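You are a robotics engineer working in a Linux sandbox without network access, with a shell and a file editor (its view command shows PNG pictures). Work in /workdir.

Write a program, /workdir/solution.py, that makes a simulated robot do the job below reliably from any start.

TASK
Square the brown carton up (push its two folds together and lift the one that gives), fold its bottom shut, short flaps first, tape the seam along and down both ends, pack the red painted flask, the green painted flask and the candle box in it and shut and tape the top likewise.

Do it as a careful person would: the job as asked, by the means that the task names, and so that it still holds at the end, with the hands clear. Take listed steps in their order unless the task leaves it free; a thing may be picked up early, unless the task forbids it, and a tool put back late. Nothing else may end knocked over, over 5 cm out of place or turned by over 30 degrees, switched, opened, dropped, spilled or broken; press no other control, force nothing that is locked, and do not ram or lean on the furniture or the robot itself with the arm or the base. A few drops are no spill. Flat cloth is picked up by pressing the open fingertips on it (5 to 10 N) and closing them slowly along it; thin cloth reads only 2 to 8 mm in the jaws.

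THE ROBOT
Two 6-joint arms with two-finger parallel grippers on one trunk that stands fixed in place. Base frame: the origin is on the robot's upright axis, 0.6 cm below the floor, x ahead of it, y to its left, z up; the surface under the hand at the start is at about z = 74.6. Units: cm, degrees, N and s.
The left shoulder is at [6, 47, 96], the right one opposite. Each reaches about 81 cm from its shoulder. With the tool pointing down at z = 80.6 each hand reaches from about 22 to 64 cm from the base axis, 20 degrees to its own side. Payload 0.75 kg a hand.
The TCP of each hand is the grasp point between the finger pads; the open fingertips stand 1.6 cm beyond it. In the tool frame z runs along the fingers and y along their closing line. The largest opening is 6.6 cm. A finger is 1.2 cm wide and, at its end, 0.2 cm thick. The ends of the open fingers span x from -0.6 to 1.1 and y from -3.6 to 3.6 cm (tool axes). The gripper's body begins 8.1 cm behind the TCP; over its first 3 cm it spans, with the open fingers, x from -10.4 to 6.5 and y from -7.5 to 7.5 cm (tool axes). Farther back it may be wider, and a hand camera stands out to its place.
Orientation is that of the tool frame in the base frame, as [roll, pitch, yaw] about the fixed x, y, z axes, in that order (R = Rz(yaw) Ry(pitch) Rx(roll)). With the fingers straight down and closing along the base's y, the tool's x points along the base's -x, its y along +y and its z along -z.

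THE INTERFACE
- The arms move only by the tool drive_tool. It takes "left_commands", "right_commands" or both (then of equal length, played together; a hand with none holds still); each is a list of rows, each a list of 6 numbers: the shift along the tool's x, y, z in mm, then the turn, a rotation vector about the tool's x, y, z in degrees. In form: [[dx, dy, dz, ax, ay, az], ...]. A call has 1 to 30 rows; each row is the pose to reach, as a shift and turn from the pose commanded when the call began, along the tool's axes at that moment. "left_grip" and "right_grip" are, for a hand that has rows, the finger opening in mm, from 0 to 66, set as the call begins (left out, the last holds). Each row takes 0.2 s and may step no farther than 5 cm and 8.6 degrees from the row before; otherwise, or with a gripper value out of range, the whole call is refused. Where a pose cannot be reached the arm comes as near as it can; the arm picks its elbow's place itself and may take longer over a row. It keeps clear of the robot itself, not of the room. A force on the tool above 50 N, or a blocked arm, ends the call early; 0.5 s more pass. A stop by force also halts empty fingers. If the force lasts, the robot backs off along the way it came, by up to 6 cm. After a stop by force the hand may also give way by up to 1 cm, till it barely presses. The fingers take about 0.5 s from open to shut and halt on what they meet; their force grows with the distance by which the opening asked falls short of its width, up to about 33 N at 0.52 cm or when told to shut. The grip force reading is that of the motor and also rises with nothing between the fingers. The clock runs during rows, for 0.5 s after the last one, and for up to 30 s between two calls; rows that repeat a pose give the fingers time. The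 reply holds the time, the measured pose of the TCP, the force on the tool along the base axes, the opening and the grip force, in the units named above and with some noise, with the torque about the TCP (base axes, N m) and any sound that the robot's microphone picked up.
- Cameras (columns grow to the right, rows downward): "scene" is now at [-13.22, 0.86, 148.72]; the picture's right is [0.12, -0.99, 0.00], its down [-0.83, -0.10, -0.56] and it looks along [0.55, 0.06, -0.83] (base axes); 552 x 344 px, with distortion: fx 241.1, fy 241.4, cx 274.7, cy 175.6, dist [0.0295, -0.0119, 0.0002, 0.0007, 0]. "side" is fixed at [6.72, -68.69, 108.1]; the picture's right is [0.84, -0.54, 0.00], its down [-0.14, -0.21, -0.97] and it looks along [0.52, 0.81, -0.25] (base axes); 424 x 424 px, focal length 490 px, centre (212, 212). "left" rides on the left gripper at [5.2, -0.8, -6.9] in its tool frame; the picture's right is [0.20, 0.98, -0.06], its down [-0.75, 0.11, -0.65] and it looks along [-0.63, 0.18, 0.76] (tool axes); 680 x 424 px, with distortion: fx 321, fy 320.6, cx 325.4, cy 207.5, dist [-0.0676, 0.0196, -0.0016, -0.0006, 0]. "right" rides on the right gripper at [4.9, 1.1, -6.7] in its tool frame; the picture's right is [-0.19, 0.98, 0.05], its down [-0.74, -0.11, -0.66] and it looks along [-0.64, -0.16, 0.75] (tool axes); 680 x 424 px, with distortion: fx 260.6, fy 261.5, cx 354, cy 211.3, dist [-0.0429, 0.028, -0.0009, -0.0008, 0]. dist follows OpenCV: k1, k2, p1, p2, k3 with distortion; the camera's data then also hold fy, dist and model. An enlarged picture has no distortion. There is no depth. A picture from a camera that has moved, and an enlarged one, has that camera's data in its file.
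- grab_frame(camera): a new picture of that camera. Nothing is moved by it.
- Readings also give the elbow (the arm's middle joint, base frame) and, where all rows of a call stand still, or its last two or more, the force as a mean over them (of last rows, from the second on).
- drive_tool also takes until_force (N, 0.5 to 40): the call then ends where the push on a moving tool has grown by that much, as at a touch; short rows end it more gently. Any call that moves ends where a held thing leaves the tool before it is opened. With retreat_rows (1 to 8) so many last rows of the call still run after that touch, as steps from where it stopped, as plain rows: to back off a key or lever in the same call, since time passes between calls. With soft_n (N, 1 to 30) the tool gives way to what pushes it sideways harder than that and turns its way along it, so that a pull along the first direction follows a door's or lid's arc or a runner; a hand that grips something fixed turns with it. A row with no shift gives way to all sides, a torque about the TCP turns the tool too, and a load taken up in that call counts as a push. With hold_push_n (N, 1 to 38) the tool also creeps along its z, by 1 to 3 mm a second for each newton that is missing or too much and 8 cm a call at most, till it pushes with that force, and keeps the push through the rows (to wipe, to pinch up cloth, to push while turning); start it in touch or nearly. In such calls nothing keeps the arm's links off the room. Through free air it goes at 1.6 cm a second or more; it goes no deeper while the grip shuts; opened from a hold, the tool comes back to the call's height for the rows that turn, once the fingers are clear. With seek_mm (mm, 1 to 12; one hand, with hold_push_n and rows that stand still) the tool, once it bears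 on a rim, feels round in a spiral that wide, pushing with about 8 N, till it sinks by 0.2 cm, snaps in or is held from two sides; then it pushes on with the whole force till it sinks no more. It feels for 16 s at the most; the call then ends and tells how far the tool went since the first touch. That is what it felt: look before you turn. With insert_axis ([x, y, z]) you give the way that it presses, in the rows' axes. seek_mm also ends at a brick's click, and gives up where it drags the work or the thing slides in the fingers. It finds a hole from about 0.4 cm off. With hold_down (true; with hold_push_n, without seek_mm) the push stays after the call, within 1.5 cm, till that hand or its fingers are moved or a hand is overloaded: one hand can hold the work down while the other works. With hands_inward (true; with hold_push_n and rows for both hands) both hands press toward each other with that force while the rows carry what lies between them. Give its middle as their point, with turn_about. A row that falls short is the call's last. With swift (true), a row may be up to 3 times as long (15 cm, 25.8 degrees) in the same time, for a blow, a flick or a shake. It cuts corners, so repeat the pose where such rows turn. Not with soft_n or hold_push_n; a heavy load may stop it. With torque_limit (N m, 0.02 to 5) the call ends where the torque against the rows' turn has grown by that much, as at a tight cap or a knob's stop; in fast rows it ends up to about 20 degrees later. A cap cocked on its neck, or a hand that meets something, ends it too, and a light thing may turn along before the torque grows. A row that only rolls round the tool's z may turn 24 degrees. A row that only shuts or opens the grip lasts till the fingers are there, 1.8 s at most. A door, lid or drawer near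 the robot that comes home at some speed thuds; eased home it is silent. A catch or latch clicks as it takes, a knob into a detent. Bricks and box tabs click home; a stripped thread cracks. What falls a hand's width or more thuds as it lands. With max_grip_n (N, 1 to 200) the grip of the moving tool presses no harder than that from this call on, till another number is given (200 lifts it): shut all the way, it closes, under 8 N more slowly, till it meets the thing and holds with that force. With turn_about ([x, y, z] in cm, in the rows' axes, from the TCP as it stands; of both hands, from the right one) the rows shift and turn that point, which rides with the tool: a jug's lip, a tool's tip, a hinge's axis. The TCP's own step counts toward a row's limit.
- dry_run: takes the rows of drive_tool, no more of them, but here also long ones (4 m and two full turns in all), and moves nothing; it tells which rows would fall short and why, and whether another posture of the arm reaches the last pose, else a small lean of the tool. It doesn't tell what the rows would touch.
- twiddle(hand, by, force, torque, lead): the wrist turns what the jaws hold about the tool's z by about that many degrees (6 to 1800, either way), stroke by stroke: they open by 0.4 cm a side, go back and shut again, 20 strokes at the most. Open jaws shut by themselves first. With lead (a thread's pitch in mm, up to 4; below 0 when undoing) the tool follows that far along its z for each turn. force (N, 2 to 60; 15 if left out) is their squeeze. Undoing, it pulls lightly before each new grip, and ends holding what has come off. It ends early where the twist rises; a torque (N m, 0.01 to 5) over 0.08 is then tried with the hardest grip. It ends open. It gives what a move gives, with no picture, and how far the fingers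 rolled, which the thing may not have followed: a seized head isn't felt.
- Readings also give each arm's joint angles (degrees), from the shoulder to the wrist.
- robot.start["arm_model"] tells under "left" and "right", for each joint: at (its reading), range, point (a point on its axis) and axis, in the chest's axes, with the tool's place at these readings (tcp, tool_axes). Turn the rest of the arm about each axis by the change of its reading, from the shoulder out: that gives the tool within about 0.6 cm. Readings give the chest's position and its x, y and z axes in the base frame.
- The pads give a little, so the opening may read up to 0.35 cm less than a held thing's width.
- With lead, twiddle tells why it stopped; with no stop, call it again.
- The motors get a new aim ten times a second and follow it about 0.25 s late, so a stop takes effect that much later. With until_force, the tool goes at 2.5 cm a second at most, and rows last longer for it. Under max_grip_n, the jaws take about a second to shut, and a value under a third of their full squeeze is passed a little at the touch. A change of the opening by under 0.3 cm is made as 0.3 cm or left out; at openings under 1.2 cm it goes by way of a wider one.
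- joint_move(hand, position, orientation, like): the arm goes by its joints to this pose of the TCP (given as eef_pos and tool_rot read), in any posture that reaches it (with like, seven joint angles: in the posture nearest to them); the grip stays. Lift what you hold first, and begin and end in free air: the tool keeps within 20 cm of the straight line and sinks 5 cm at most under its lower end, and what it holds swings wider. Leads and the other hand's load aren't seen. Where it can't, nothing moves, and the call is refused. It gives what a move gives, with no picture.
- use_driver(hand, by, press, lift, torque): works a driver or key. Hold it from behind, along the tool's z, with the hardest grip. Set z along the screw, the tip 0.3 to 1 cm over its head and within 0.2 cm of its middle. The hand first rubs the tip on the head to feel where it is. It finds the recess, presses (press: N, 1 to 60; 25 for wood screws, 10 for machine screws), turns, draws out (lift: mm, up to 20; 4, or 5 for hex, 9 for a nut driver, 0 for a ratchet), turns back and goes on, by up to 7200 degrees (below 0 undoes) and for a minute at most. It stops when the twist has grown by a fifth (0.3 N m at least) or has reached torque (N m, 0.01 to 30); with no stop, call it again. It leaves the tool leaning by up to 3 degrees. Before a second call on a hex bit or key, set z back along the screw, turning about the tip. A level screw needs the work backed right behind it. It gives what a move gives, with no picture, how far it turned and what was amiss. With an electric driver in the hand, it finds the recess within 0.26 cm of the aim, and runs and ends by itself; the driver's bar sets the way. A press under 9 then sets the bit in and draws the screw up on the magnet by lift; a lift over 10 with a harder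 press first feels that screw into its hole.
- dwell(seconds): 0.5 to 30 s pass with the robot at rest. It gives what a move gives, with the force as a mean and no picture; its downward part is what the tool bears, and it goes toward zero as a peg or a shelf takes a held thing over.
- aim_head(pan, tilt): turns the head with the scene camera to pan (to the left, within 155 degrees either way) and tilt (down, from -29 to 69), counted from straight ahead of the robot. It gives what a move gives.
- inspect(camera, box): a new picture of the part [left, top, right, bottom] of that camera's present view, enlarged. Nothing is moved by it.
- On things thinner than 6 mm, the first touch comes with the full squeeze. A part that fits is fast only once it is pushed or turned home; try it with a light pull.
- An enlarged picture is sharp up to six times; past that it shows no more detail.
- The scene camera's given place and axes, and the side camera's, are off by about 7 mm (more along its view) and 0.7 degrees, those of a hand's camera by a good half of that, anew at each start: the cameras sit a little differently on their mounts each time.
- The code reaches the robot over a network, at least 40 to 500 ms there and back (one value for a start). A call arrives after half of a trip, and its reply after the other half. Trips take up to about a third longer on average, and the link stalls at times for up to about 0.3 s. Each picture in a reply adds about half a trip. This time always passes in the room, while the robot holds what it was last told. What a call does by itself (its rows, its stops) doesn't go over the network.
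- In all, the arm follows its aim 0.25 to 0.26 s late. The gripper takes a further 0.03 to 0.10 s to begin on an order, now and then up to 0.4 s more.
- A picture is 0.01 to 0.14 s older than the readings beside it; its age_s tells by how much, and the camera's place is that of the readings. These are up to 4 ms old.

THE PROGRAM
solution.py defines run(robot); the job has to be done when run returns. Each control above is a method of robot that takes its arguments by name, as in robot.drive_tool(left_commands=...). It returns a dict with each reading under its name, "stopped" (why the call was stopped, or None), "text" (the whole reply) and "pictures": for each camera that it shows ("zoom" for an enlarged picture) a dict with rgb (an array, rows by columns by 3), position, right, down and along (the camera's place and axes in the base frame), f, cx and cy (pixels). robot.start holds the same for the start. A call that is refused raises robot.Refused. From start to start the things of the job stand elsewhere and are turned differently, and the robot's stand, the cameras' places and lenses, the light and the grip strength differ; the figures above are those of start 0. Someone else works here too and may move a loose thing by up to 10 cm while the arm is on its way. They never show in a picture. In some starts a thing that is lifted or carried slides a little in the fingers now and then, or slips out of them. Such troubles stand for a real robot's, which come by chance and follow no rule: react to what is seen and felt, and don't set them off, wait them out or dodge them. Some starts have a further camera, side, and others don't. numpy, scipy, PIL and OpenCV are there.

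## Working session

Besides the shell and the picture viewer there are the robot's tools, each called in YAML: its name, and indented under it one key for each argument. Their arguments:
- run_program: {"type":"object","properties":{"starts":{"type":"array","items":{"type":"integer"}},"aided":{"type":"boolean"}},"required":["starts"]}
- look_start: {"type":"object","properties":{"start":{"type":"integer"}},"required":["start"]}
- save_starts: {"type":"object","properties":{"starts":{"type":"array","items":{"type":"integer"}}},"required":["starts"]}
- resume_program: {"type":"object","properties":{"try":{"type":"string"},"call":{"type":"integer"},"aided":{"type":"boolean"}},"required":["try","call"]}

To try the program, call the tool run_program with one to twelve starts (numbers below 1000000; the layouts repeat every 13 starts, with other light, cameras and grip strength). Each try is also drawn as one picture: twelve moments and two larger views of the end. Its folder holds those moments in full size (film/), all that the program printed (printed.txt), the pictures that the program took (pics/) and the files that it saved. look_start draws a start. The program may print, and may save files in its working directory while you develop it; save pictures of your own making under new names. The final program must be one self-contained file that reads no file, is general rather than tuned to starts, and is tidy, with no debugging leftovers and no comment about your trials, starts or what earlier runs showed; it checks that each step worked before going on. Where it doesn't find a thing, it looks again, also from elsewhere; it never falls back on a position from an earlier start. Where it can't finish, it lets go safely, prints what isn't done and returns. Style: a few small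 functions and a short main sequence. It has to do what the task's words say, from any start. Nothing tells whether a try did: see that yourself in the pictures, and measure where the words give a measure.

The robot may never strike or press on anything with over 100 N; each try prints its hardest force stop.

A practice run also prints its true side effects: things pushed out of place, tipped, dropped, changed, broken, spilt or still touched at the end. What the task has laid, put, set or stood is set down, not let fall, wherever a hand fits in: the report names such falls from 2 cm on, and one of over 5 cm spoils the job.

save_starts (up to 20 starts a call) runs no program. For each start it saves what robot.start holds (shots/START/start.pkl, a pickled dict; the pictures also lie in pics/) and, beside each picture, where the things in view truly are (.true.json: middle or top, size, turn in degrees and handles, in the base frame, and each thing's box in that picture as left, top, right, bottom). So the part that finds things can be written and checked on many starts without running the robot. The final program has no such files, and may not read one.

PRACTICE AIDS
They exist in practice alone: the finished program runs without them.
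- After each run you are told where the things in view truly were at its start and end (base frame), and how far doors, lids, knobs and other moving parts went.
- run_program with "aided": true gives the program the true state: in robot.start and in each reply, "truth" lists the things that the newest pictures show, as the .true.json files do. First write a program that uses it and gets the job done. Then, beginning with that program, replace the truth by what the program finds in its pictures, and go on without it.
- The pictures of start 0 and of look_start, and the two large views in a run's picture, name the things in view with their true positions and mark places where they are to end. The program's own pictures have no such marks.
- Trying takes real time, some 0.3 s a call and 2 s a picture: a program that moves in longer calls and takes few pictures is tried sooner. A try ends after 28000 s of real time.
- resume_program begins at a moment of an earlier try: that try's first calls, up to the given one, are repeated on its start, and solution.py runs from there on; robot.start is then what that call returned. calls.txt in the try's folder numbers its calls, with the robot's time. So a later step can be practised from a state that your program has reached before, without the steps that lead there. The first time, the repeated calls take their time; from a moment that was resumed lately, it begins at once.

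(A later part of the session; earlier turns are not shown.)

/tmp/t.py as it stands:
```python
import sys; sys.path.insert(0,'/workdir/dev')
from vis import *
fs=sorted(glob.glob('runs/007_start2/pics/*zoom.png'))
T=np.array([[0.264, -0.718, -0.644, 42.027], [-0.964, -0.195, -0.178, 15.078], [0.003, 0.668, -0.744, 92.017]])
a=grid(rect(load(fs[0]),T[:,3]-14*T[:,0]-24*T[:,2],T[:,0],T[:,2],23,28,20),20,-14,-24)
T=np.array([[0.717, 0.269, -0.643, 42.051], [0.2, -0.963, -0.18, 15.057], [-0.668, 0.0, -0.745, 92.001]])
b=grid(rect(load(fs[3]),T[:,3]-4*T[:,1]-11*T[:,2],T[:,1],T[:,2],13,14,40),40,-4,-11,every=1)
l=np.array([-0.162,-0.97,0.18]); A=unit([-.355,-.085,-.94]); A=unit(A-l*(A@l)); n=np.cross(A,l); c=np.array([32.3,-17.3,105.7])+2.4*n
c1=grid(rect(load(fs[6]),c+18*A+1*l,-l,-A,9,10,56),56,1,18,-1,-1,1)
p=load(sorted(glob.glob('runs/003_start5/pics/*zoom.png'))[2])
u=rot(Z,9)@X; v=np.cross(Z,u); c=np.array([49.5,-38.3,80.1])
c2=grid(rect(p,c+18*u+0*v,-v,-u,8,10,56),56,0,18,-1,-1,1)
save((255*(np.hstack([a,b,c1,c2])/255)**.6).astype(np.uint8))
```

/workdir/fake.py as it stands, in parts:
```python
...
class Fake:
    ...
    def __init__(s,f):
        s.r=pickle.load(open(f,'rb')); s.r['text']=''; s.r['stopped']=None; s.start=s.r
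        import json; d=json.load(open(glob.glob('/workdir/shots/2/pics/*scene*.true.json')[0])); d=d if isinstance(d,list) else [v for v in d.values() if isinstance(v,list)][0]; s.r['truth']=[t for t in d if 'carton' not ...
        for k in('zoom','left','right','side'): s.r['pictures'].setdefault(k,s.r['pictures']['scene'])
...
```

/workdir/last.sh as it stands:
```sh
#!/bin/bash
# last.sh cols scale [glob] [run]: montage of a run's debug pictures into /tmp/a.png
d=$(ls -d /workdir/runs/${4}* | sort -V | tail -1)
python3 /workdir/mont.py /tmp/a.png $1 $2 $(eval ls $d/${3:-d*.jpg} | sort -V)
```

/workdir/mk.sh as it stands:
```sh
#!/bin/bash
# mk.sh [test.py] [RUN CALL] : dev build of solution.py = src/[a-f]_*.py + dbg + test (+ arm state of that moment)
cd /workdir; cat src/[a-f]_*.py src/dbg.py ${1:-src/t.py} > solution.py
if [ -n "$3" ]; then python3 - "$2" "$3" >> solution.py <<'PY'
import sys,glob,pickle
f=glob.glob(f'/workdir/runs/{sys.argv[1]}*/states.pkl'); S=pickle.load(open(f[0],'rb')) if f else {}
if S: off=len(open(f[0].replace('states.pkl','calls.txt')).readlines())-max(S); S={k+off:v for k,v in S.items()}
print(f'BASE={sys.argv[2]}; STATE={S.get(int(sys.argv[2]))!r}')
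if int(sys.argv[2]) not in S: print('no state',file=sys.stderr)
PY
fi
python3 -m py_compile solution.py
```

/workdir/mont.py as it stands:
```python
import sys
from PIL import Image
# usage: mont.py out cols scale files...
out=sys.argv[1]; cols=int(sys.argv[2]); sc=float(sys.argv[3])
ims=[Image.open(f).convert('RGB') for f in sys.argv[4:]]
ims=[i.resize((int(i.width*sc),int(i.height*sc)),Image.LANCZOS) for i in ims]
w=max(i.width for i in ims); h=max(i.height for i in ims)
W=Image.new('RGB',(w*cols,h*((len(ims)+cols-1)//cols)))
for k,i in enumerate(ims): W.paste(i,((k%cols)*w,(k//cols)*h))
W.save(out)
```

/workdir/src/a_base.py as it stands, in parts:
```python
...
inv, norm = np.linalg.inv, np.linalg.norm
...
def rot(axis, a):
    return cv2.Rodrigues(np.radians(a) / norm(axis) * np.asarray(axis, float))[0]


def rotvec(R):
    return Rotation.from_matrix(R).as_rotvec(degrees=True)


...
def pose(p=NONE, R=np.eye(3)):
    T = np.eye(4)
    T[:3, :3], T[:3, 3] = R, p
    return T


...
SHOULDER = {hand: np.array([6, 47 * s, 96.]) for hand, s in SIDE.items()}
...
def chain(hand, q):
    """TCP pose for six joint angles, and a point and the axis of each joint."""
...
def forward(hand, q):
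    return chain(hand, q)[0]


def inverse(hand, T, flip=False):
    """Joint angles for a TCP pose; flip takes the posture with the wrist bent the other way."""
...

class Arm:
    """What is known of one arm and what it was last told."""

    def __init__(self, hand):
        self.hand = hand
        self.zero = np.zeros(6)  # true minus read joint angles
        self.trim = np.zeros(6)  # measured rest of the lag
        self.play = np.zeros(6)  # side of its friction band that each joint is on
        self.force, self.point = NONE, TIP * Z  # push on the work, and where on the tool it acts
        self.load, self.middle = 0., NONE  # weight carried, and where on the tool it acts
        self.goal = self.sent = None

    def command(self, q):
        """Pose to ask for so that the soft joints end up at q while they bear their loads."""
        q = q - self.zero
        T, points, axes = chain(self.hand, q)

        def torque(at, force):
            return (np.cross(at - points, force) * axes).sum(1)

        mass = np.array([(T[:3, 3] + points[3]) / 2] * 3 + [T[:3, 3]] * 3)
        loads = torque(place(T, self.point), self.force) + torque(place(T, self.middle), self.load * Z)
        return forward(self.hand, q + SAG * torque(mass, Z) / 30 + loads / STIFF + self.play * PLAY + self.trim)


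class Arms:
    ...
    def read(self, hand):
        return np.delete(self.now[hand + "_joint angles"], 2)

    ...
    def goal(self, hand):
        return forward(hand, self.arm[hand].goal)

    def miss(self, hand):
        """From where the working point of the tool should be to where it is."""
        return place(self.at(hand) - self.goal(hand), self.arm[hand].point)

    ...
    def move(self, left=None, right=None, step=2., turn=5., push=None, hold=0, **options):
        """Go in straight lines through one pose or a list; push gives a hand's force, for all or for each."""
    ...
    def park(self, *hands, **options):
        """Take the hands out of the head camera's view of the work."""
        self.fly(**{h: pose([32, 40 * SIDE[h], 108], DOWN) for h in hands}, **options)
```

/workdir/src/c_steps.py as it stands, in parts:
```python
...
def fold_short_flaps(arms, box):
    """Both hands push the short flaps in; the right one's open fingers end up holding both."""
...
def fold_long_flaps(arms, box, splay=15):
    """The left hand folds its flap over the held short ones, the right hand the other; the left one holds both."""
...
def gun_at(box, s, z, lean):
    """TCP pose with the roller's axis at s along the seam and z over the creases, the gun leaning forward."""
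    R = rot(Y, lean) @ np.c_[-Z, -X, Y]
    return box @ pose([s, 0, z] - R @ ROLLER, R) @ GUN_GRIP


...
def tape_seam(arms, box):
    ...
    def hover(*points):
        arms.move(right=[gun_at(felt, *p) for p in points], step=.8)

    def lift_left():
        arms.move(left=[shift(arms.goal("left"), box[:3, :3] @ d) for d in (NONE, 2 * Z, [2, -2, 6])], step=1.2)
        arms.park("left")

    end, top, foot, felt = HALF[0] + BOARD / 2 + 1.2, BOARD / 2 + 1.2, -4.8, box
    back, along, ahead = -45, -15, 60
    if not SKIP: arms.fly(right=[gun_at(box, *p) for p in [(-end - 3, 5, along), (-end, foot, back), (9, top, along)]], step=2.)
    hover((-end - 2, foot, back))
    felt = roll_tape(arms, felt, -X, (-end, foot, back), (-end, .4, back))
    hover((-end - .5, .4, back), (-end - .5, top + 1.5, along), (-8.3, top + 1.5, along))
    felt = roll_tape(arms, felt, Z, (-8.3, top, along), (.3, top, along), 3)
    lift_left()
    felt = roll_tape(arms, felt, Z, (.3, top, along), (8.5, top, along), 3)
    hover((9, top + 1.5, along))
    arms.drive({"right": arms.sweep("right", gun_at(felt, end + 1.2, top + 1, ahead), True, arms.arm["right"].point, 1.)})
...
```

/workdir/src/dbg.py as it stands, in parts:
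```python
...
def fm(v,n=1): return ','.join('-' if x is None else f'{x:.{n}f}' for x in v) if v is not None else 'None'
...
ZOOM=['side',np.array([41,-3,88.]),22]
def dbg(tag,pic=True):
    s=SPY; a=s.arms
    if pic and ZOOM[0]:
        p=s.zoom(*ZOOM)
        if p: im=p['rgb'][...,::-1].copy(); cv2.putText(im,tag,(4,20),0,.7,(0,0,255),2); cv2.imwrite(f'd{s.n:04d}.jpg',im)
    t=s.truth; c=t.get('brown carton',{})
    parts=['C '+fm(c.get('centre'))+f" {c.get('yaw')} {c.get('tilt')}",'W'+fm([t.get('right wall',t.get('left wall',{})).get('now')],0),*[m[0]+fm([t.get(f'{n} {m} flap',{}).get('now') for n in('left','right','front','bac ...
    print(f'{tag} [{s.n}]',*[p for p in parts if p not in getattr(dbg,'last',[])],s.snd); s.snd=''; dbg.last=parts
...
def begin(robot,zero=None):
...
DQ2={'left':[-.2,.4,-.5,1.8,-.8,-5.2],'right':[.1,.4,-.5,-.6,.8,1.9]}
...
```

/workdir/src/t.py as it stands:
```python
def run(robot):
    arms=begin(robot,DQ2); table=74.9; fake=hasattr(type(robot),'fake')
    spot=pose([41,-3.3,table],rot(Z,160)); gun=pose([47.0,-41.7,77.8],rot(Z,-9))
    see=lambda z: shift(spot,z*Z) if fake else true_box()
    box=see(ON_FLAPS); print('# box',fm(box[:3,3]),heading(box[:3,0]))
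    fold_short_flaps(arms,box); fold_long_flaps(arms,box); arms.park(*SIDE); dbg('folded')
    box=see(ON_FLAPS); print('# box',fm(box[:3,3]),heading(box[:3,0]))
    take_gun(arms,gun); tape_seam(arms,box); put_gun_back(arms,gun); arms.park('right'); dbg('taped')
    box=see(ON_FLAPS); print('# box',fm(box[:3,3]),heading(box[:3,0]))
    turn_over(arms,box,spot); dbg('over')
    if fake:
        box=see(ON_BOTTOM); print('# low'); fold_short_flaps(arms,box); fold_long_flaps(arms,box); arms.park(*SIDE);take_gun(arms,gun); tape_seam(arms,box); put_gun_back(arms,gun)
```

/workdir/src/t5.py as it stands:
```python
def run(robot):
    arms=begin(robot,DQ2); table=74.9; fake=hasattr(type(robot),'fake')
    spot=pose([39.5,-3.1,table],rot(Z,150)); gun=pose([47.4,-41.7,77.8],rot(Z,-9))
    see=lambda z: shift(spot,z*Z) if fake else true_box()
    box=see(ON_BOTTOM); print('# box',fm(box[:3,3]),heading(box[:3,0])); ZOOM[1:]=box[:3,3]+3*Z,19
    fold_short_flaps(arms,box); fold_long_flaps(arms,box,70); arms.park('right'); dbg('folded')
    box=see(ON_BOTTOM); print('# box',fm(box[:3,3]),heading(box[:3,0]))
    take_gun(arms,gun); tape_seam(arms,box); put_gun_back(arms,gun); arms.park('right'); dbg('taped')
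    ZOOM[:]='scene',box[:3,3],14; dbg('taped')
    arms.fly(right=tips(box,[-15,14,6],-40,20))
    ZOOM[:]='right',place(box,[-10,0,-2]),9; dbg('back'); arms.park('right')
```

resume_program:
  try: "062_start2"
  call: 288
  aided: true

```text
start 2: the program crashed; ended at 721 s after 55 calls; force stops 0; side effects: carton back top is still touched; carton front top is still touched; tape gun is still touched; picture: runs/063_start2/film.png
truly, at the start (base frame, cm): brown carton middle [45.2, -2.1, 75.1], turned -90.0 degrees; red painted flask middle [49.3, 22.9, 77.1], turned 73.0 degrees; brown carton inside top [41.2, -2.1, 82.8], turned -90.0 degrees; green painted flask middle [41.1, 27.8, 77.1], turned -84.0 degrees; candle box middle [57.5, 23.0, 77.0], turned -122.0 degrees; order tray middle [49.0, 24.3, 75.8], turned -99.0 degrees; brown carton back bottom flap middle [36.7, -17.1, 76.0], turned to 0.0 degrees (shut 90.0, open 0.0); brown carton front bottom flap middle [36.8, -2.1, 75.1], turned to 0.0 degrees (shut 90.0, open 0.0); brown carton left bottom flap middle [37.2, 0.4, 75.8], turned to 0.0 degrees (shut 90.0, open 0.0); brown carton right bottom flap middle [37.1, -19.6, 75.4], turned to -0.0 degrees (shut 90.0, open 0.0); brown carton back wall middle [45.1, -17.1, 76.0], turned to 178.0 degrees (shut 90.0, open 0.0); brown carton left wall middle [45.2, 0.4, 75.8], turned to 2.0 degrees (shut 90.0, open 0.0); brown carton back top flap middle [53.5, -17.2, 76.0], turned to 0.0 degrees (shut 90.0, open 0.0); brown carton left top flap middle [53.2, 0.3, 75.8], turned to 0.0 degrees (shut 90.0, open 0.0); brown carton front top flap middle [53.6, -2.2, 75.1], turned to 0.0 degrees (shut 90.0, open 0.0); checked cloth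 middle [71.2, 49.9, 77.0], its own corners [[78.0, 49.3, 78.0], [76.5, 41.9, 75.1], [77.1, 43.8, 77.8], [67.5, 60.9, 75.0]], 22% lying open
truly, at the end (base frame, cm): brown carton middle [43.1, 3.8, 79.7], turned -30.0 degrees; red painted flask middle [38.8, -2.6, 77.1], turned 65.0 degrees; green painted flask middle [45.2, -5.3, 77.2], turned 61.0 degrees; candle box middle [42.3, -3.3, 80.2], turned 53.0 degrees; brown carton left top flap middle [34.0, 0.4, 83.9], turned to 89.7 degrees (shut 90.0, open 0.0); brown carton left wall middle [30.6, 2.2, 79.7], turned to 87.9 degrees (shut 90.0, open 0.0); red tape gun middle [60.8, -16.2, 83.7], turned 153.0 degrees; brown carton back top flap middle [37.7, -6.4, 84.3], turned to 88.5 degrees (shut 90.0, open 0.0); brown carton front top flap middle [41.2, 0.5, 84.3], turned to 88.8 degrees (shut 90.0, open 0.0); brown carton back wall middle [35.8, -9.7, 79.7], turned to 92.1 degrees (shut 90.0, open 0.0); brown carton back bottom flap middle [37.7, -6.4, 75.1], turned to 90.0 degrees (shut 90.0, open 0.0); brown carton right top flap middle [44.9, -6.3, 83.9], turned to 89.6 degrees (shut 90.0, open 0.0); brown carton right wall middle [48.2, -8.1, 79.7], turned to 87.9 degrees (shut 90.0, open 0.0); leaflet middle [81.5, -10.0, 88.2], turned -105.0 degrees; order tray middle [48.8, 24.4, 75.8], turned -99.0 degrees
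truly, parts that move: brown carton back bottom flap turns from 90 (shut) to 0 (open) degrees: 0 at the start, 0 to 90.2 on the way, 90 at the end; brown carton front bottom flap turns from 90 (shut) to 0 (open) degrees: 0 at the start, 0 to 90.2 on the way, 90 at the end; brown carton left bottom flap turns from 90 (shut) to 0 (open) degrees: 0 at the start, 0 to 89.8 on the way, 89.8 at the end; brown carton right bottom flap turns from 90 (shut) to 0 (open) degrees: -0 at the start, -0 to 89.9 on the way, 89.8 at the end; brown carton back wall turns from 90 (shut) to 0 (open) degrees: 178 at the start, 92.1 to 178 on the way, 92.1 at the end; brown carton left wall turns from 90 (shut) to 0 (open) degrees: 2 at the start, 2 to 87.9 on the way, 87.9 at the end; brown carton back top flap turns from 90 (shut) to 0 (open) degrees: 0 at the start, -99.8 to 90.3 on the way, 88.5 at the end; brown carton left top flap turns from 90 (shut) to 0 (open) degrees: 0 at the start, -2.5 to 104.2 on the way, 89.7 at the end
# box 39.7,-3.1,84.2 150.145855292495
short 50 [295] C 43.3,3.6,79.7 -30.0 90 W88 b90,90,90,90 t41,52,0,-51 l-0.1,-0.2,-0.0 r-0.0,-0.4,-0.4  
reseat [299] C 43.2,3.7,79.7 -30.0 90 t100,52,0,-51 l-0.0,-0.1,-0.4 r-0.1,-0.3,-0.5 
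short 90 [301] t100,92,0,-51 r0.1,-0.5,-0.3 
pinch 0.25 [305] t94,94,1,-51 l0.1,-0.2,-0.2 r0.1,-0.5,-0.6 
long 1 [307] t94,94,61,-51 l-0.1,-0.2,-0.3 r0.1,-0.5,-0.7 
long 1 flat [316] C 43.1,3.8,79.7 -30.0 90 t94,94,90,-51 l0.0,-0.2,-0.4 r-0.1,-0.3,-0.7 
both flat [323] t90,90,90,90 r-0.1,0.2,0.2 
over [326] t90,90,53,90 l0.0,-0.1,-0.1 r-0.0,0.2,0.2 
straddle [329] t90,90,90,90 l-0.5,-0.4,-0.3 r-0.0,0.3,0.3 
folded [332] l-0.6,-0.3,-0.3 r0.0,-0.2,-0.2 
# box 39.4,-2.9,84.2 149.60513913057952
  STOPPED stopped in row 12 (right hand): the arm was blocked; the commanded pose is now the measured one
  TXT stops so far: 1
  TXT stopped in row 12 (right hand): the arm was blocked; the commanded pose is now the measured one
Traceback (most recent call last):
  File "solution.py", line 706, in run
    take_gun(arms,gun); tape_seam(arms,box); put_gun_back(arms,gun); arms.park('right'); dbg('taped')
                        ~~~~~~~~~^^^^^^^^^^
  File "solution.py", line 467, in tape_seam
    felt = roll_tape(arms, felt, -X, (-end, foot, back), (-end, .4, back))
  File "solution.py", line 438, in roll_tape
    arms.move(left, [gun_at(frame, *a), gun_at(frame, *b)], push=push, step=.5)
    ~~~~~~~~~^^^^^^^^^^^^^^^^^^^^^^^^^^^^^^^^^^^^^^^^^^^^^^^^^^^^^^^^^^^^^^^^^^
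  File "solution.py", line 232, in move
    self.drive({h: way + way[-1:] * hold for h, way in rows.items()}, **options)
    ~~~~~~~~~~^^^^^^^^^^^^^^^^^^^^^^^^^^^^^^^^^^^^^^^^^^^^^^^^^^^^^^^^^^^^^^^^^^
  File "solution.py", line 645, in drive
    return _drive(self,rows,**k)
  File "solution.py", line 212, in drive
    raise Failed(f"the arm was stopped: {self.now['stopped']}")
<run_path>.Failed: the arm was stopped: stopped in row 12 (right hand): the arm was blocked; the commanded pose is now the measured one
```

```bash
cd /workdir && ./last.sh 5 .6
```

```text
(no output)
```

View /tmp/a.png

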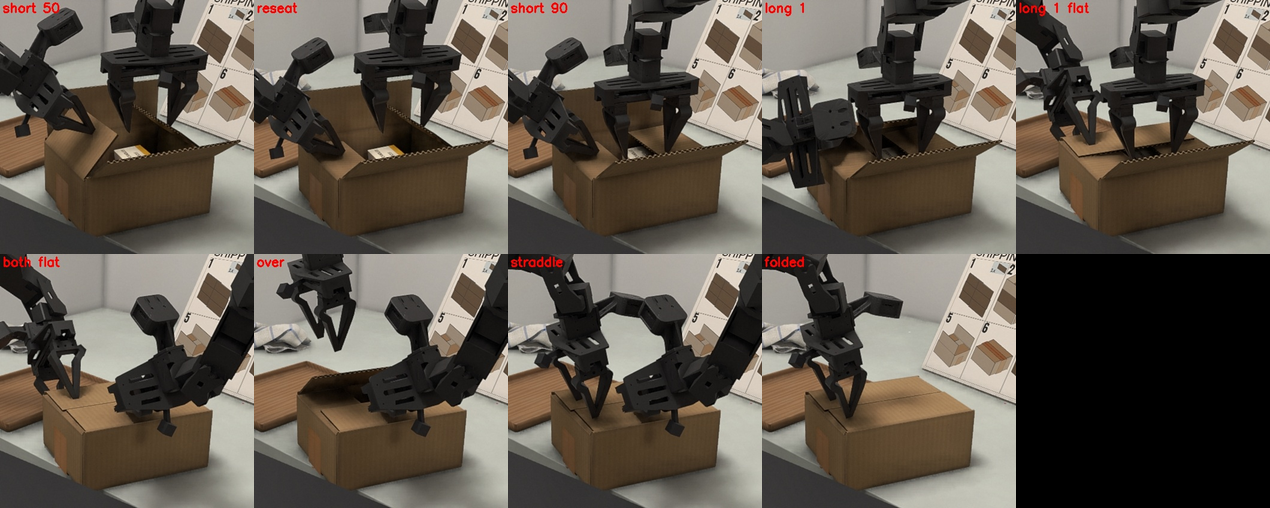

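```bash
cd /workdir && ls runs/063_start2/film | tr '\n' ' '; tail -5 runs/063_start2/calls.txt; python3 mont.py /tmp/a.png 3 1 $(ls runs/063_start2/film/* | tail -3)
```

```text
00_431s.png 01_457s.png 02_485s.png 03_515s.png 04_545s.png 05_575s.png 06_575s.png 07_595s.png 08_629s.png 09_664s.png 10_693s.png 11_721s.png 339 705.3 s drive_tool
340 711.6 s drive_tool
341 716.7 s drive_tool
342 718.1 s drive_tool
343 721.0 s drive_tool
```

View /tmp/a.png

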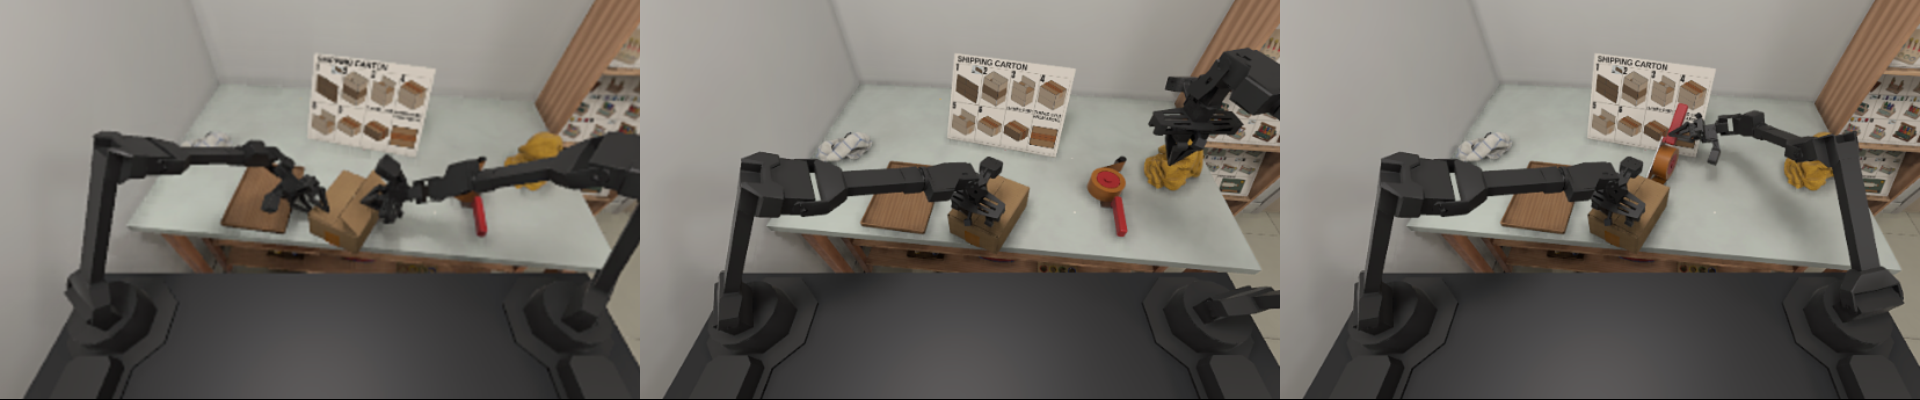

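```bash
cd /workdir && cat > src/t6.py <<'EOF'
def run(robot):
    arms=begin(robot,DQ2); ZOOM[0]=None
    box=pose([39.4,-2.9,84.2],rot(Z,149.6)); R=box[:3,:3]; end=11.56; left=arms.goal('left')
    def show(tag):
        a=arms.arm['right']; d=inv(forward('right',arms.read('right')))@a.sent
        print(tag,'miss',fm(R.T@arms.miss('right')),'lag %.1f %.1f'%(norm(d[:3,3]),norm(rotvec(d[:3,:3]))),'dq',fm(arms.read('right')+a.zero-a.goal),'q',fm(a.goal,0),'F',fm(arms.now['right_ft_force'],0),SPY.snd); SPY.snd=''
    show('start'); f=4.6*R[:,0]; push={"right":f,"left":-.6*f-18*Z}
    for z in -4.8,-4,-3,-2,-1,0:
        try: arms.move(left,gun_at(box,-end,z,-45),push=push,step=.5)
        except Failed: break
        show(z)
EOF
./mk.sh src/t6.py 063 342
```

```text
(no output)
```

resume_program:
  try: "063_start2"
  call: 342
  aided: true

```text
start 2: the program ran to its end; ended at 724 s after 5 calls; force stops 0; side effects: carton back top is still touched; carton front top is still touched; tape gun is still touched; picture: runs/064_start2/film.png
truly, at the start (base frame, cm): brown carton middle [45.2, -2.1, 75.1], turned -90.0 degrees; red painted flask middle [49.3, 22.9, 77.1], turned 73.0 degrees; brown carton inside top [41.2, -2.1, 82.8], turned -90.0 degrees; green painted flask middle [41.1, 27.8, 77.1], turned -84.0 degrees; candle box middle [57.5, 23.0, 77.0], turned -122.0 degrees; order tray middle [49.0, 24.3, 75.8], turned -99.0 degrees; brown carton back bottom flap middle [36.7, -17.1, 76.0], turned to 0.0 degrees (shut 90.0, open 0.0); brown carton front bottom flap middle [36.8, -2.1, 75.1], turned to 0.0 degrees (shut 90.0, open 0.0); brown carton left bottom flap middle [37.2, 0.4, 75.8], turned to 0.0 degrees (shut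 90.0, open 0.0); brown carton right bottom flap middle [37.1, -19.6, 75.4], turned to -0.0 degrees (shut 90.0, open 0.0); brown carton back wall middle [45.1, -17.1, 76.0], turned to 178.0 degrees (shut 90.0, open 0.0); brown carton left wall middle [45.2, 0.4, 75.8], turned to 2.0 degrees (shut 90.0, open 0.0); brown carton back top flap middle [53.5, -17.2, 76.0], turned to 0.0 degrees (shut 90.0, open 0.0); brown carton left top flap middle [53.2, 0.3, 75.8], turned to 0.0 degrees (shut 90.0, open 0.0); brown carton front top flap middle [53.6, -2.2, 75.1], turned to 0.0 degrees (shut 90.0, open 0.0); checked cloth middle [71.2, 49.9, 77.0], its own corners [[78.0, 49.3, 78.0], [76.5, 41.9, 75.1], [77.1, 43.8, 77.8], [67.5, 60.9, 75.0]], 22% lying open
truly, at the end (base frame, cm): brown carton middle [43.1, 3.8, 79.7], turned -30.0 degrees; candle box middle [42.3, -3.3, 80.2], turned 53.0 degrees; brown carton left top flap middle [34.0, 0.4, 83.9], turned to 89.7 degrees (shut 90.0, open 0.0); brown carton left wall middle [30.6, 2.2, 79.7], turned to 87.9 degrees (shut 90.0, open 0.0); red tape gun middle [60.9, -16.1, 83.7], turned 152.0 degrees; brown carton back top flap middle [37.7, -6.4, 84.3], turned to 88.5 degrees (shut 90.0, open 0.0); brown carton front top flap middle [41.2, 0.5, 84.3], turned to 88.9 degrees (shut 90.0, open 0.0); brown carton back wall middle [35.8, -9.7, 79.7], turned to 92.1 degrees (shut 90.0, open 0.0); brown carton back bottom flap middle [37.7, -6.4, 75.1], turned to 90.0 degrees (shut 90.0, open 0.0); brown carton right top flap middle [44.9, -6.3, 83.9], turned to 89.6 degrees (shut 90.0, open 0.0); brown carton right wall middle [48.2, -8.1, 79.7], turned to 87.9 degrees (shut 90.0, open 0.0); leaflet middle [81.5, -10.0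, 88.2], turned -105.0 degrees; order tray middle [48.8, 24.4, 75.8], turned -99.0 degrees
truly, parts that move: brown carton back bottom flap turns from 90 (shut) to 0 (open) degrees: 0 at the start, 0 to 90 on the way, 90 at the end; brown carton front bottom flap turns from 90 (shut) to 0 (open) degrees: 0 at the start, 0 to 90.1 on the way, 90 at the end; brown carton left bottom flap turns from 90 (shut) to 0 (open) degrees: 0 at the start, 0 to 0 on the way, 0 at the end; brown carton right bottom flap turns from 90 (shut) to 0 (open) degrees: -0 at the start, -0 to 89.8 on the way, 89.7 at the end; brown carton back wall turns from 90 (shut) to 0 (open) degrees: 178 at the start, 92.1 to 178 on the way, 92.1 at the end; brown carton left wall turns from 90 (shut) to 0 (open) degrees: 2 at the start, 2 to 87.9 on the way, 87.9 at the end; brown carton back top flap turns from 90 (shut) to 0 (open) degrees: 0 at the start, -50.9 to 90.3 on the way, 88.5 at the end; brown carton left top flap turns from 90 (shut) to 0 (open) degrees: 0 at the start, -1.4 to 104.2 on the way, 89.7 at the end
start miss -0.3,0.3,-2.0 lag 6.0 4.3 dq -0.5,2.4,-0.2,0.7,-0.2,-1.1 q 12,52,62,81,62,119 F 32,5,-16 
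-4.8 miss -0.2,0.4,-1.9 lag 6.4 3.4 dq -0.6,2.2,0.1,0.9,0.0,-1.2 q 12,52,63,81,62,119 F 33,2,-16  rip
-4 miss -0.0,0.7,-2.6 lag 7.2 3.6 dq -0.6,2.8,0.1,0.4,0.3,-1.4 q 12,52,62,81,62,120 F 26,2,-18 
-3 miss 0.1,0.9,-3.3 lag 8.4 4.4 dq -0.6,3.8,-0.2,0.2,0.4,-1.2 q 12,51,62,80,63,122 F 31,2,-22 
  STOPPED stopped in row 3 (right hand): the arm was blocked; the commanded pose is now the measured one
  TXT stops so far: 1
  TXT stopped in row 3 (right hand): the arm was blocked; the commanded pose is now the measured one
```

```bash
cd /workdir && cat > src/t6.py <<'EOF'
def run(robot):
    arms=begin(robot,DQ2); ZOOM[1:]=np.array([62,-20,85.]),20
    box=pose([39.4,-2.9,84.2],rot(Z,149.6)); R=box[:3,:3]; end=11.56; left=arms.goal('left')
    def show(tag):
        a=arms.arm['right']; T,P,A=chain('right',arms.read('right'))
        tau=((np.cross(T[:3,3]-P,arms.now['right_ft_force'])+100*np.array(arms.now['right_wrist_torque']))*A).sum(1)
        print(tag,'miss',fm(R.T@arms.miss('right')),'lag',fm((arms.read('right')-inverse('right',a.sent))[:3]),'q',fm(arms.read('right')[1:3]),'tau',fm(tau[:3],0),SPY.snd); SPY.snd=''
    show('start')
    for s,z,l in (-3,2,-25),(-3,4,-25),(-2,0,-35),(-2,2,-35),(-2,-2,-45),(-2,0,-45),(-2,-4.8,-45),(-2,-3,-45),(-2,-1,-45),(-2,-4.8,-35),(-2,-2,-35):
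        try: arms.move(right=gun_at(box,-end+s,z,l),step=.8)
        except Failed: pass
        show((s,z,l))
        if (z,l)==(-3,-45): dbg('x')
EOF
./mk.sh src/t6.py 063 340
```

```text
(no output)
```

resume_program:
  try: "063_start2"
  call: 340
  aided: true

```text
start 2: the program ran to its end; ended at 733 s after 14 calls; force stops 1, the hardest at 50 N; side effects: carton back top is still touched; carton front top is still touched; tape gun is still touched; picture: runs/065_start2/film.png
truly, at the start (base frame, cm): brown carton middle [45.2, -2.1, 75.1], turned -90.0 degrees; red painted flask middle [49.3, 22.9, 77.1], turned 73.0 degrees; brown carton inside top [41.2, -2.1, 82.8], turned -90.0 degrees; green painted flask middle [41.1, 27.8, 77.1], turned -84.0 degrees; candle box middle [57.5, 23.0, 77.0], turned -122.0 degrees; order tray middle [49.0, 24.3, 75.8], turned -99.0 degrees; brown carton back bottom flap middle [36.7, -17.1, 76.0], turned to 0.0 degrees (shut 90.0, open 0.0); brown carton front bottom flap middle [36.8, -2.1, 75.1], turned to 0.0 degrees (shut 90.0, open 0.0); brown carton left bottom flap middle [37.2, 0.4, 75.8], turned to 0.0 degrees (shut 90.0, open 0.0); brown carton right bottom flap middle [37.1, -19.6, 75.4], turned to -0.0 degrees (shut 90.0, open 0.0); brown carton back wall middle [45.1, -17.1, 76.0], turned to 178.0 degrees (shut 90.0, open 0.0); brown carton left wall middle [45.2, 0.4, 75.8], turned to 2.0 degrees (shut 90.0, open 0.0); brown carton back top flap middle [53.5, -17.2, 76.0], turned to 0.0 degrees (shut 90.0, open 0.0); brown carton left top flap middle [53.2, 0.3, 75.8], turned to 0.0 degrees (shut 90.0, open 0.0); brown carton front top flap middle [53.6, -2.2, 75.1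], turned to 0.0 degrees (shut 90.0, open 0.0); checked cloth middle [71.2, 49.9, 77.0], its own corners [[78.0, 49.3, 78.0], [76.5, 41.9, 75.1], [77.1, 43.8, 77.8], [67.5, 60.9, 75.0]], 22% lying open
truly, at the end (base frame, cm): brown carton middle [43.1, 3.8, 79.7], turned -30.0 degrees; brown carton left top flap middle [34.0, 0.4, 83.9], turned to 89.7 degrees (shut 90.0, open 0.0); brown carton left wall middle [30.7, 2.2, 79.7], turned to 87.9 degrees (shut 90.0, open 0.0); red tape gun middle [61.7, -16.3, 89.2], turned 153.0 degrees; brown carton back top flap middle [37.7, -6.4, 84.3], turned to 88.3 degrees (shut 90.0, open 0.0); brown carton front top flap middle [41.2, 0.5, 84.3], turned to 88.8 degrees (shut 90.0, open 0.0); brown carton back wall middle [35.8, -9.7, 79.7], turned to 92.1 degrees (shut 90.0, open 0.0); brown carton back bottom flap middle [37.7, -6.4, 75.1], turned to 90.0 degrees (shut 90.0, open 0.0); brown carton right top flap middle [44.9, -6.3, 83.9], turned to 89.6 degrees (shut 90.0, open 0.0); brown carton right wall middle [48.2, -8.1, 79.7], turned to 87.9 degrees (shut 90.0, open 0.0); leaflet middle [81.5, -10.0, 88.2], turned -105.0 degrees; order tray middle [48.8, 24.4, 75.8], turned -99.0 degrees
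truly, parts that move: brown carton back bottom flap turns from 90 (shut) to 0 (open) degrees: 0 at the start, 0 to 90 on the way, 90 at the end; brown carton front bottom flap turns from 90 (shut) to 0 (open) degrees: 0 at the start, 0 to 90.1 on the way, 90 at the end; brown carton left bottom flap turns from 90 (shut) to 0 (open) degrees: 0 at the start, 0 to 0 on the way, 0 at the end; brown carton right bottom flap turns from 90 (shut) to 0 (open) degrees: -0 at the start, -0 to 89.8 on the way, 89.7 at the end; brown carton back wall turns from 90 (shut) to 0 (open) degrees: 178 at the start, 92.1 to 178 on the way, 92.1 at the end; brown carton left wall turns from 90 (shut) to 0 (open) degrees: 2 at the start, 2 to 87.9 on the way, 87.9 at the end; brown carton back top flap turns from 90 (shut) to 0 (open) degrees: 0 at the start, -50.9 to 90.3 on the way, 88.3 at the end; brown carton left top flap turns from 90 (shut) to 0 (open) degrees: 0 at the start, -1.4 to 104.2 on the way, 89.7 at the end
start miss -0.2,-0.3,0.4 lag -0.1,0.8,1.3 q 26.2,72.1 tau 223,204,382 
(-3, 2, -25) miss -0.2,-0.2,0.4 lag 0.1,0.8,1.4 q 34.7,67.8 tau 148,184,333 
(-3, 4, -25) miss -0.1,-0.1,-0.2 lag 0.1,3.1,1.4 q 34.4,65.5 tau -7,601,330 
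(-2, 0, -35) miss -0.1,-0.0,0.2 lag 0.1,0.7,1.6 q 42.2,64.1 tau 196,123,267 
(-2, 2, -35) miss -0.0,0.0,-0.0 lag 0.1,2.8,1.4 q 41.4,62.2 tau 25,487,267 
(-2, -2, -45) miss -0.0,-0.0,0.4 lag 0.2,0.7,1.2 q 52.5,55.2 tau 254,181,298 
(-2, 0, -45) miss 0.1,0.2,-0.4 lag 0.2,3.0,1.6 q 51.5,54.7 tau -14,565,273 
(-2, -4.8, -45) miss -0.0,-0.1,0.2 lag 0.2,0.8,0.5 q 55.1,56.2 tau -53,-8,-12 
(-2, -3, -45) miss 0.3,0.2,-0.9 lag 0.2,4.0,1.2 q 54.9,55.5 tau -134,684,246 
x [351] C 43.1,3.8,79.7 -30.0 90 W88 b-,90,90,90 t90,90,90,90 l-0.5,-0.3,-0.2 r-0.3,0.0,-0.9 slip 0.5,-0.1,-0.1 g2.2 
(-2, -1, -45) miss 0.5,0.3,-2.4 lag 0.2,5.6,1.3 q 54.9,54.9 tau -346,982,252 
  STOPPED stopped in row 3 (right hand): the force on the tool passed its limit at 50 N (the readings are from after the stop); the commanded pose is now the measured one
  TXT stops so far: 1, the hardest at 50 N
  TXT stopped in row 3 (right hand): the force on the tool passed its limit at 50 N (the readings are from after the stop); the commanded pose is now the measured one
(-2, -4.8, -35) miss 0.0,0.0,0.0 lag -0.0,1.9,0.9 q 54.6,59.4 tau 185,196,292 
  TXT stops so far: 1, the hardest at 50 N
(-2, -2, -35) miss -0.2,0.5,-1.3 lag -0.6,4.4,-0.1 q 45.7,64.7 tau -233,461,-8
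```

```bash
cd /workdir && python3 mont.py /tmp/a.png 2 1.2 runs/065_start2/d0351.jpg
```

```text
(no output)
```

View /tmp/a.png

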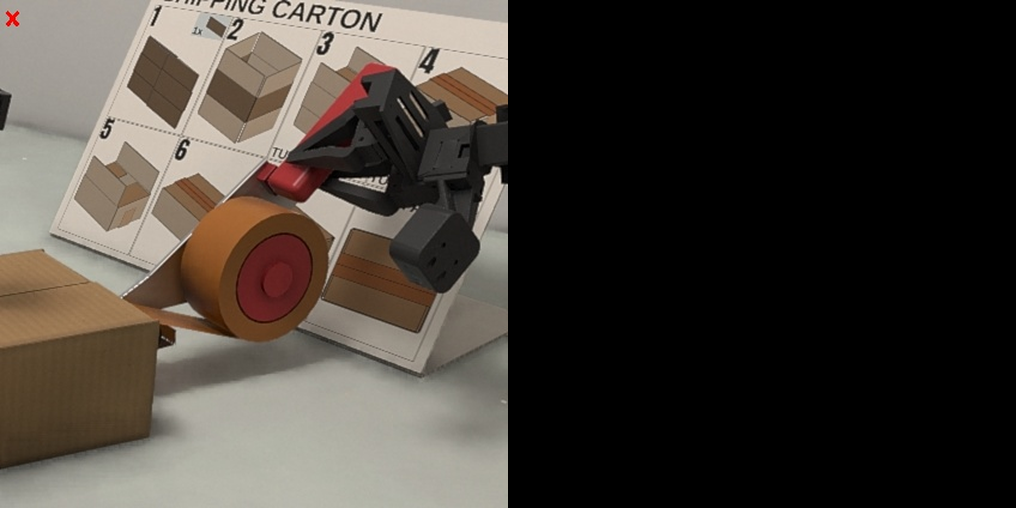

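```bash
cd /workdir
python3 - <<'EOF'
s=open('src/a_base.py').read()
s=s.replace('''class Arm:
''','''def stretch(hand, T):
    """Measure of the arm's weight on its shoulder at a pose."""
    points = chain(hand, inverse(hand, T))[1] - SHOULDER[hand]
    return norm(points[3, :2]) + .6 * norm(points[2, :2])


class Arm:
''',1)
open('src/a_base.py','w').write(s)
s=open('src/c_steps.py').read()
s=s.replace('''    back, along, ahead = -45, -15, 60
''','''    along, ahead = -15, 60
    back = next((a for a in range(-42, -20, 2) if stretch("right", gun_at(box, -end, foot, a)) < 65), -20)
    print('# lean',back)
''')
open('src/c_steps.py','w').write(s)
f=open('fake.py').read()
f=f.replace("s.r['text']=''","s.r['text']='heard: rip'")
open('fake.py','w').write(f)
t=open('src/t5.py').read()
open('src/t6.py','w').write(t.replace("fold_short_flaps(arms,box); fold_long_flaps(arms,box,70); arms.park('right'); dbg('folded')","pass"))
EOF
./mk.sh src/t6.py 063 333; python3 fake.py
```

```text
["arms=begin(robot,DQ2); table=74.9; fake=hasattr(type(robot),'fake')", 'SPY=Spy(robot); arms=SPY.arms=Arms(SPY)', 's.robot=robot; s.start=robot.start; s.Refused=robot.Refused; s.truth={}; s.pics={}; s.note(robot.start); s.arm', "if l.startswith('heard'): s.snd=getattr(s,'snd','')+l[6:]"] TypeError("unsupported operand type(s) for +: 'function' and 'str'")
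```

resume_program:
  try: "063_start2"
  call: 333
  aided: true

```text
start 2: the program ran to its end; ended at 817 s after 56 calls; force stops 0; side effects: none; picture: runs/066_start2/film.png
truly, at the start (base frame, cm): brown carton middle [45.2, -2.1, 75.1], turned -90.0 degrees; red painted flask middle [49.3, 22.9, 77.1], turned 73.0 degrees; brown carton inside top [41.2, -2.1, 82.8], turned -90.0 degrees; green painted flask middle [41.1, 27.8, 77.1], turned -84.0 degrees; candle box middle [57.5, 23.0, 77.0], turned -122.0 degrees; order tray middle [49.0, 24.3, 75.8], turned -99.0 degrees; brown carton back bottom flap middle [36.7, -17.1, 76.0], turned to 0.0 degrees (shut 90.0, open 0.0); brown carton front bottom flap middle [36.8, -2.1, 75.1], turned to 0.0 degrees (shut 90.0, open 0.0); brown carton left bottom flap middle [37.2, 0.4, 75.8], turned to 0.0 degrees (shut 90.0, open 0.0); brown carton right bottom flap middle [37.1, -19.6, 75.4], turned to -0.0 degrees (shut 90.0, open 0.0); brown carton back wall middle [45.1, -17.1, 76.0], turned to 178.0 degrees (shut 90.0, open 0.0); brown carton left wall middle [45.2, 0.4, 75.8], turned to 2.0 degrees (shut 90.0, open 0.0); brown carton back top flap middle [53.5, -17.2, 76.0], turned to 0.0 degrees (shut 90.0, open 0.0); brown carton left top flap middle [53.2, 0.3, 75.8], turned to 0.0 degrees (shut 90.0, open 0.0); brown carton front top flap middle [53.6, -2.2, 75.1], turned to 0.0 degrees (shut 90.0, open 0.0); checked cloth middle [71.2, 49.9, 77.0], its own corners [[78.0, 49.3, 78.0], [76.5, 41.9, 75.1], [77.1, 43.8, 77.8], [67.5, 60.9, 75.0]], 22% lying open
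truly, at the end (base frame, cm): brown carton middle [43.1, 3.9, 79.7], turned -30.0 degrees; green painted flask middle [45.2, -5.3, 77.2], turned 61.0 degrees; red tape gun middle [48.0, -41.8, 77.8], turned -8.0 degrees; order tray middle [48.8, 24.4, 75.8], turned -99.0 degrees; brown carton back top flap middle [37.7, -6.4, 84.2], turned to 90.3 degrees (shut 90.0, open 0.0); brown carton back wall middle [35.8, -9.7, 79.7], turned to 92.1 degrees (shut 90.0, open 0.0); brown carton right top flap middle [44.9, -6.2, 83.8], turned to 90.0 degrees (shut 90.0, open 0.0)
truly, parts that move: brown carton back bottom flap turns from 90 (shut) to 0 (open) degrees: 0 at the start, 0 to 90 on the way, 90 at the end; brown carton front bottom flap turns from 90 (shut) to 0 (open) degrees: 0 at the start, 0 to 90.1 on the way, 90 at the end; brown carton left bottom flap turns from 90 (shut) to 0 (open) degrees: 0 at the start, 0 to 0 on the way, 0 at the end; brown carton right bottom flap turns from 90 (shut) to 0 (open) degrees: -0 at the start, -0 to 89.8 on the way, 89.7 at the end; brown carton back wall turns from 90 (shut) to 0 (open) degrees: 178 at the start, 92.1 to 178 on the way, 92.1 at the end; brown carton left wall turns from 90 (shut) to 0 (open) degrees: 2 at the start, 2 to 87.9 on the way, 87.9 at the end; brown carton back top flap turns from 90 (shut) to 0 (open) degrees: 0 at the start, -50.9 to 90.3 on the way, 90.3 at the end; brown carton left top flap turns from 90 (shut) to 0 (open) degrees: 0 at the start, -1.4 to 104.2 on the way, 90 at the end
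# box 39.4,-3.0,84.2 149.59253128344957
# box 39.4,-3.0,84.2 149.59253128344957
# lean -28
roll -11.6,0.4,-28.0 0 miss 0.5,0.1,0.3 F 4.5 [346] C 43.1,3.8,79.7 -30.0 90 W88 b-,90,-,- t90,90,90,90 l-0.6,-0.4,-0.2 r-0.5,0.2,0.3 slip 0.4,-0.0,-0.1 g2.2  rip, snap, rip, rip
roll -5.4,1.4,-15.0 0 miss 0.2,-0.0,0.0 F 1.2 [350] l-0.5,-0.3,-0.2 r-0.1,0.1,0.0 slip 0.4,-0.1,0.1 g2.2  rip, rip
roll -2.6,1.4,-15.0 0 miss 0.1,0.0,0.1 F 1.2 [351] r-0.1,0.0,0.1 slip 0.4,-0.2,0.0 g2.2  rip
roll 0.3,1.4,-15.0 0 miss -0.0,-0.0,0.0 F 1.5 [352] r0.0,-0.0,0.0 slip 0.5,-0.2,0.0 g2.2  rip
roll 3.0,1.4,-15.0 0 miss 0.2,-0.1,0.0 F 1.2 [357] C 43.1,3.9,79.7 -30.0 90 l-0.0,0.0,0.3 r-0.2,0.2,0.0 slip 0.4,-0.1,0.0 g2.2  rip
roll 5.8,1.4,-15.0 0 miss 0.3,-0.0,0.0 F 0.8 [358] r-0.3,0.2,0.0 slip 0.4,-0.1,0.1 g2.2  rip
roll 8.5,1.4,-15.0 0 miss 0.2,0.1,-0.0 F 1.0 [359] r-0.2,0.0,-0.0 slip 0.4,-0.2,0.0 g2.2  rip
corner [365] b-,90,-,90 r0.1,-0.1,0.3 slip 0.5,0.1,0.0 g2.2 
roll 11.6,-5.3,60.0 0 miss -0.8,0.1,0.7 F -4.2 [369] l0.2,0.3,-0.3 r0.6,-0.5,0.7 slip 0.5,-0.1,-0.1 g2.2  rip, rip, snap, rip
cut [375] l-0.3,-0.2,0.1 r-0.1,0.1,-0.0 slip 0.5,-0.1,0.0 g2.2  snap
taped [384] r-0.1,0.0,0.1  
taped [385] 
back [388] r-0.1,-0.0,-0.2
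```

```bash
cd /workdir && ./last.sh 5 .6
```

```text
(no output)
```

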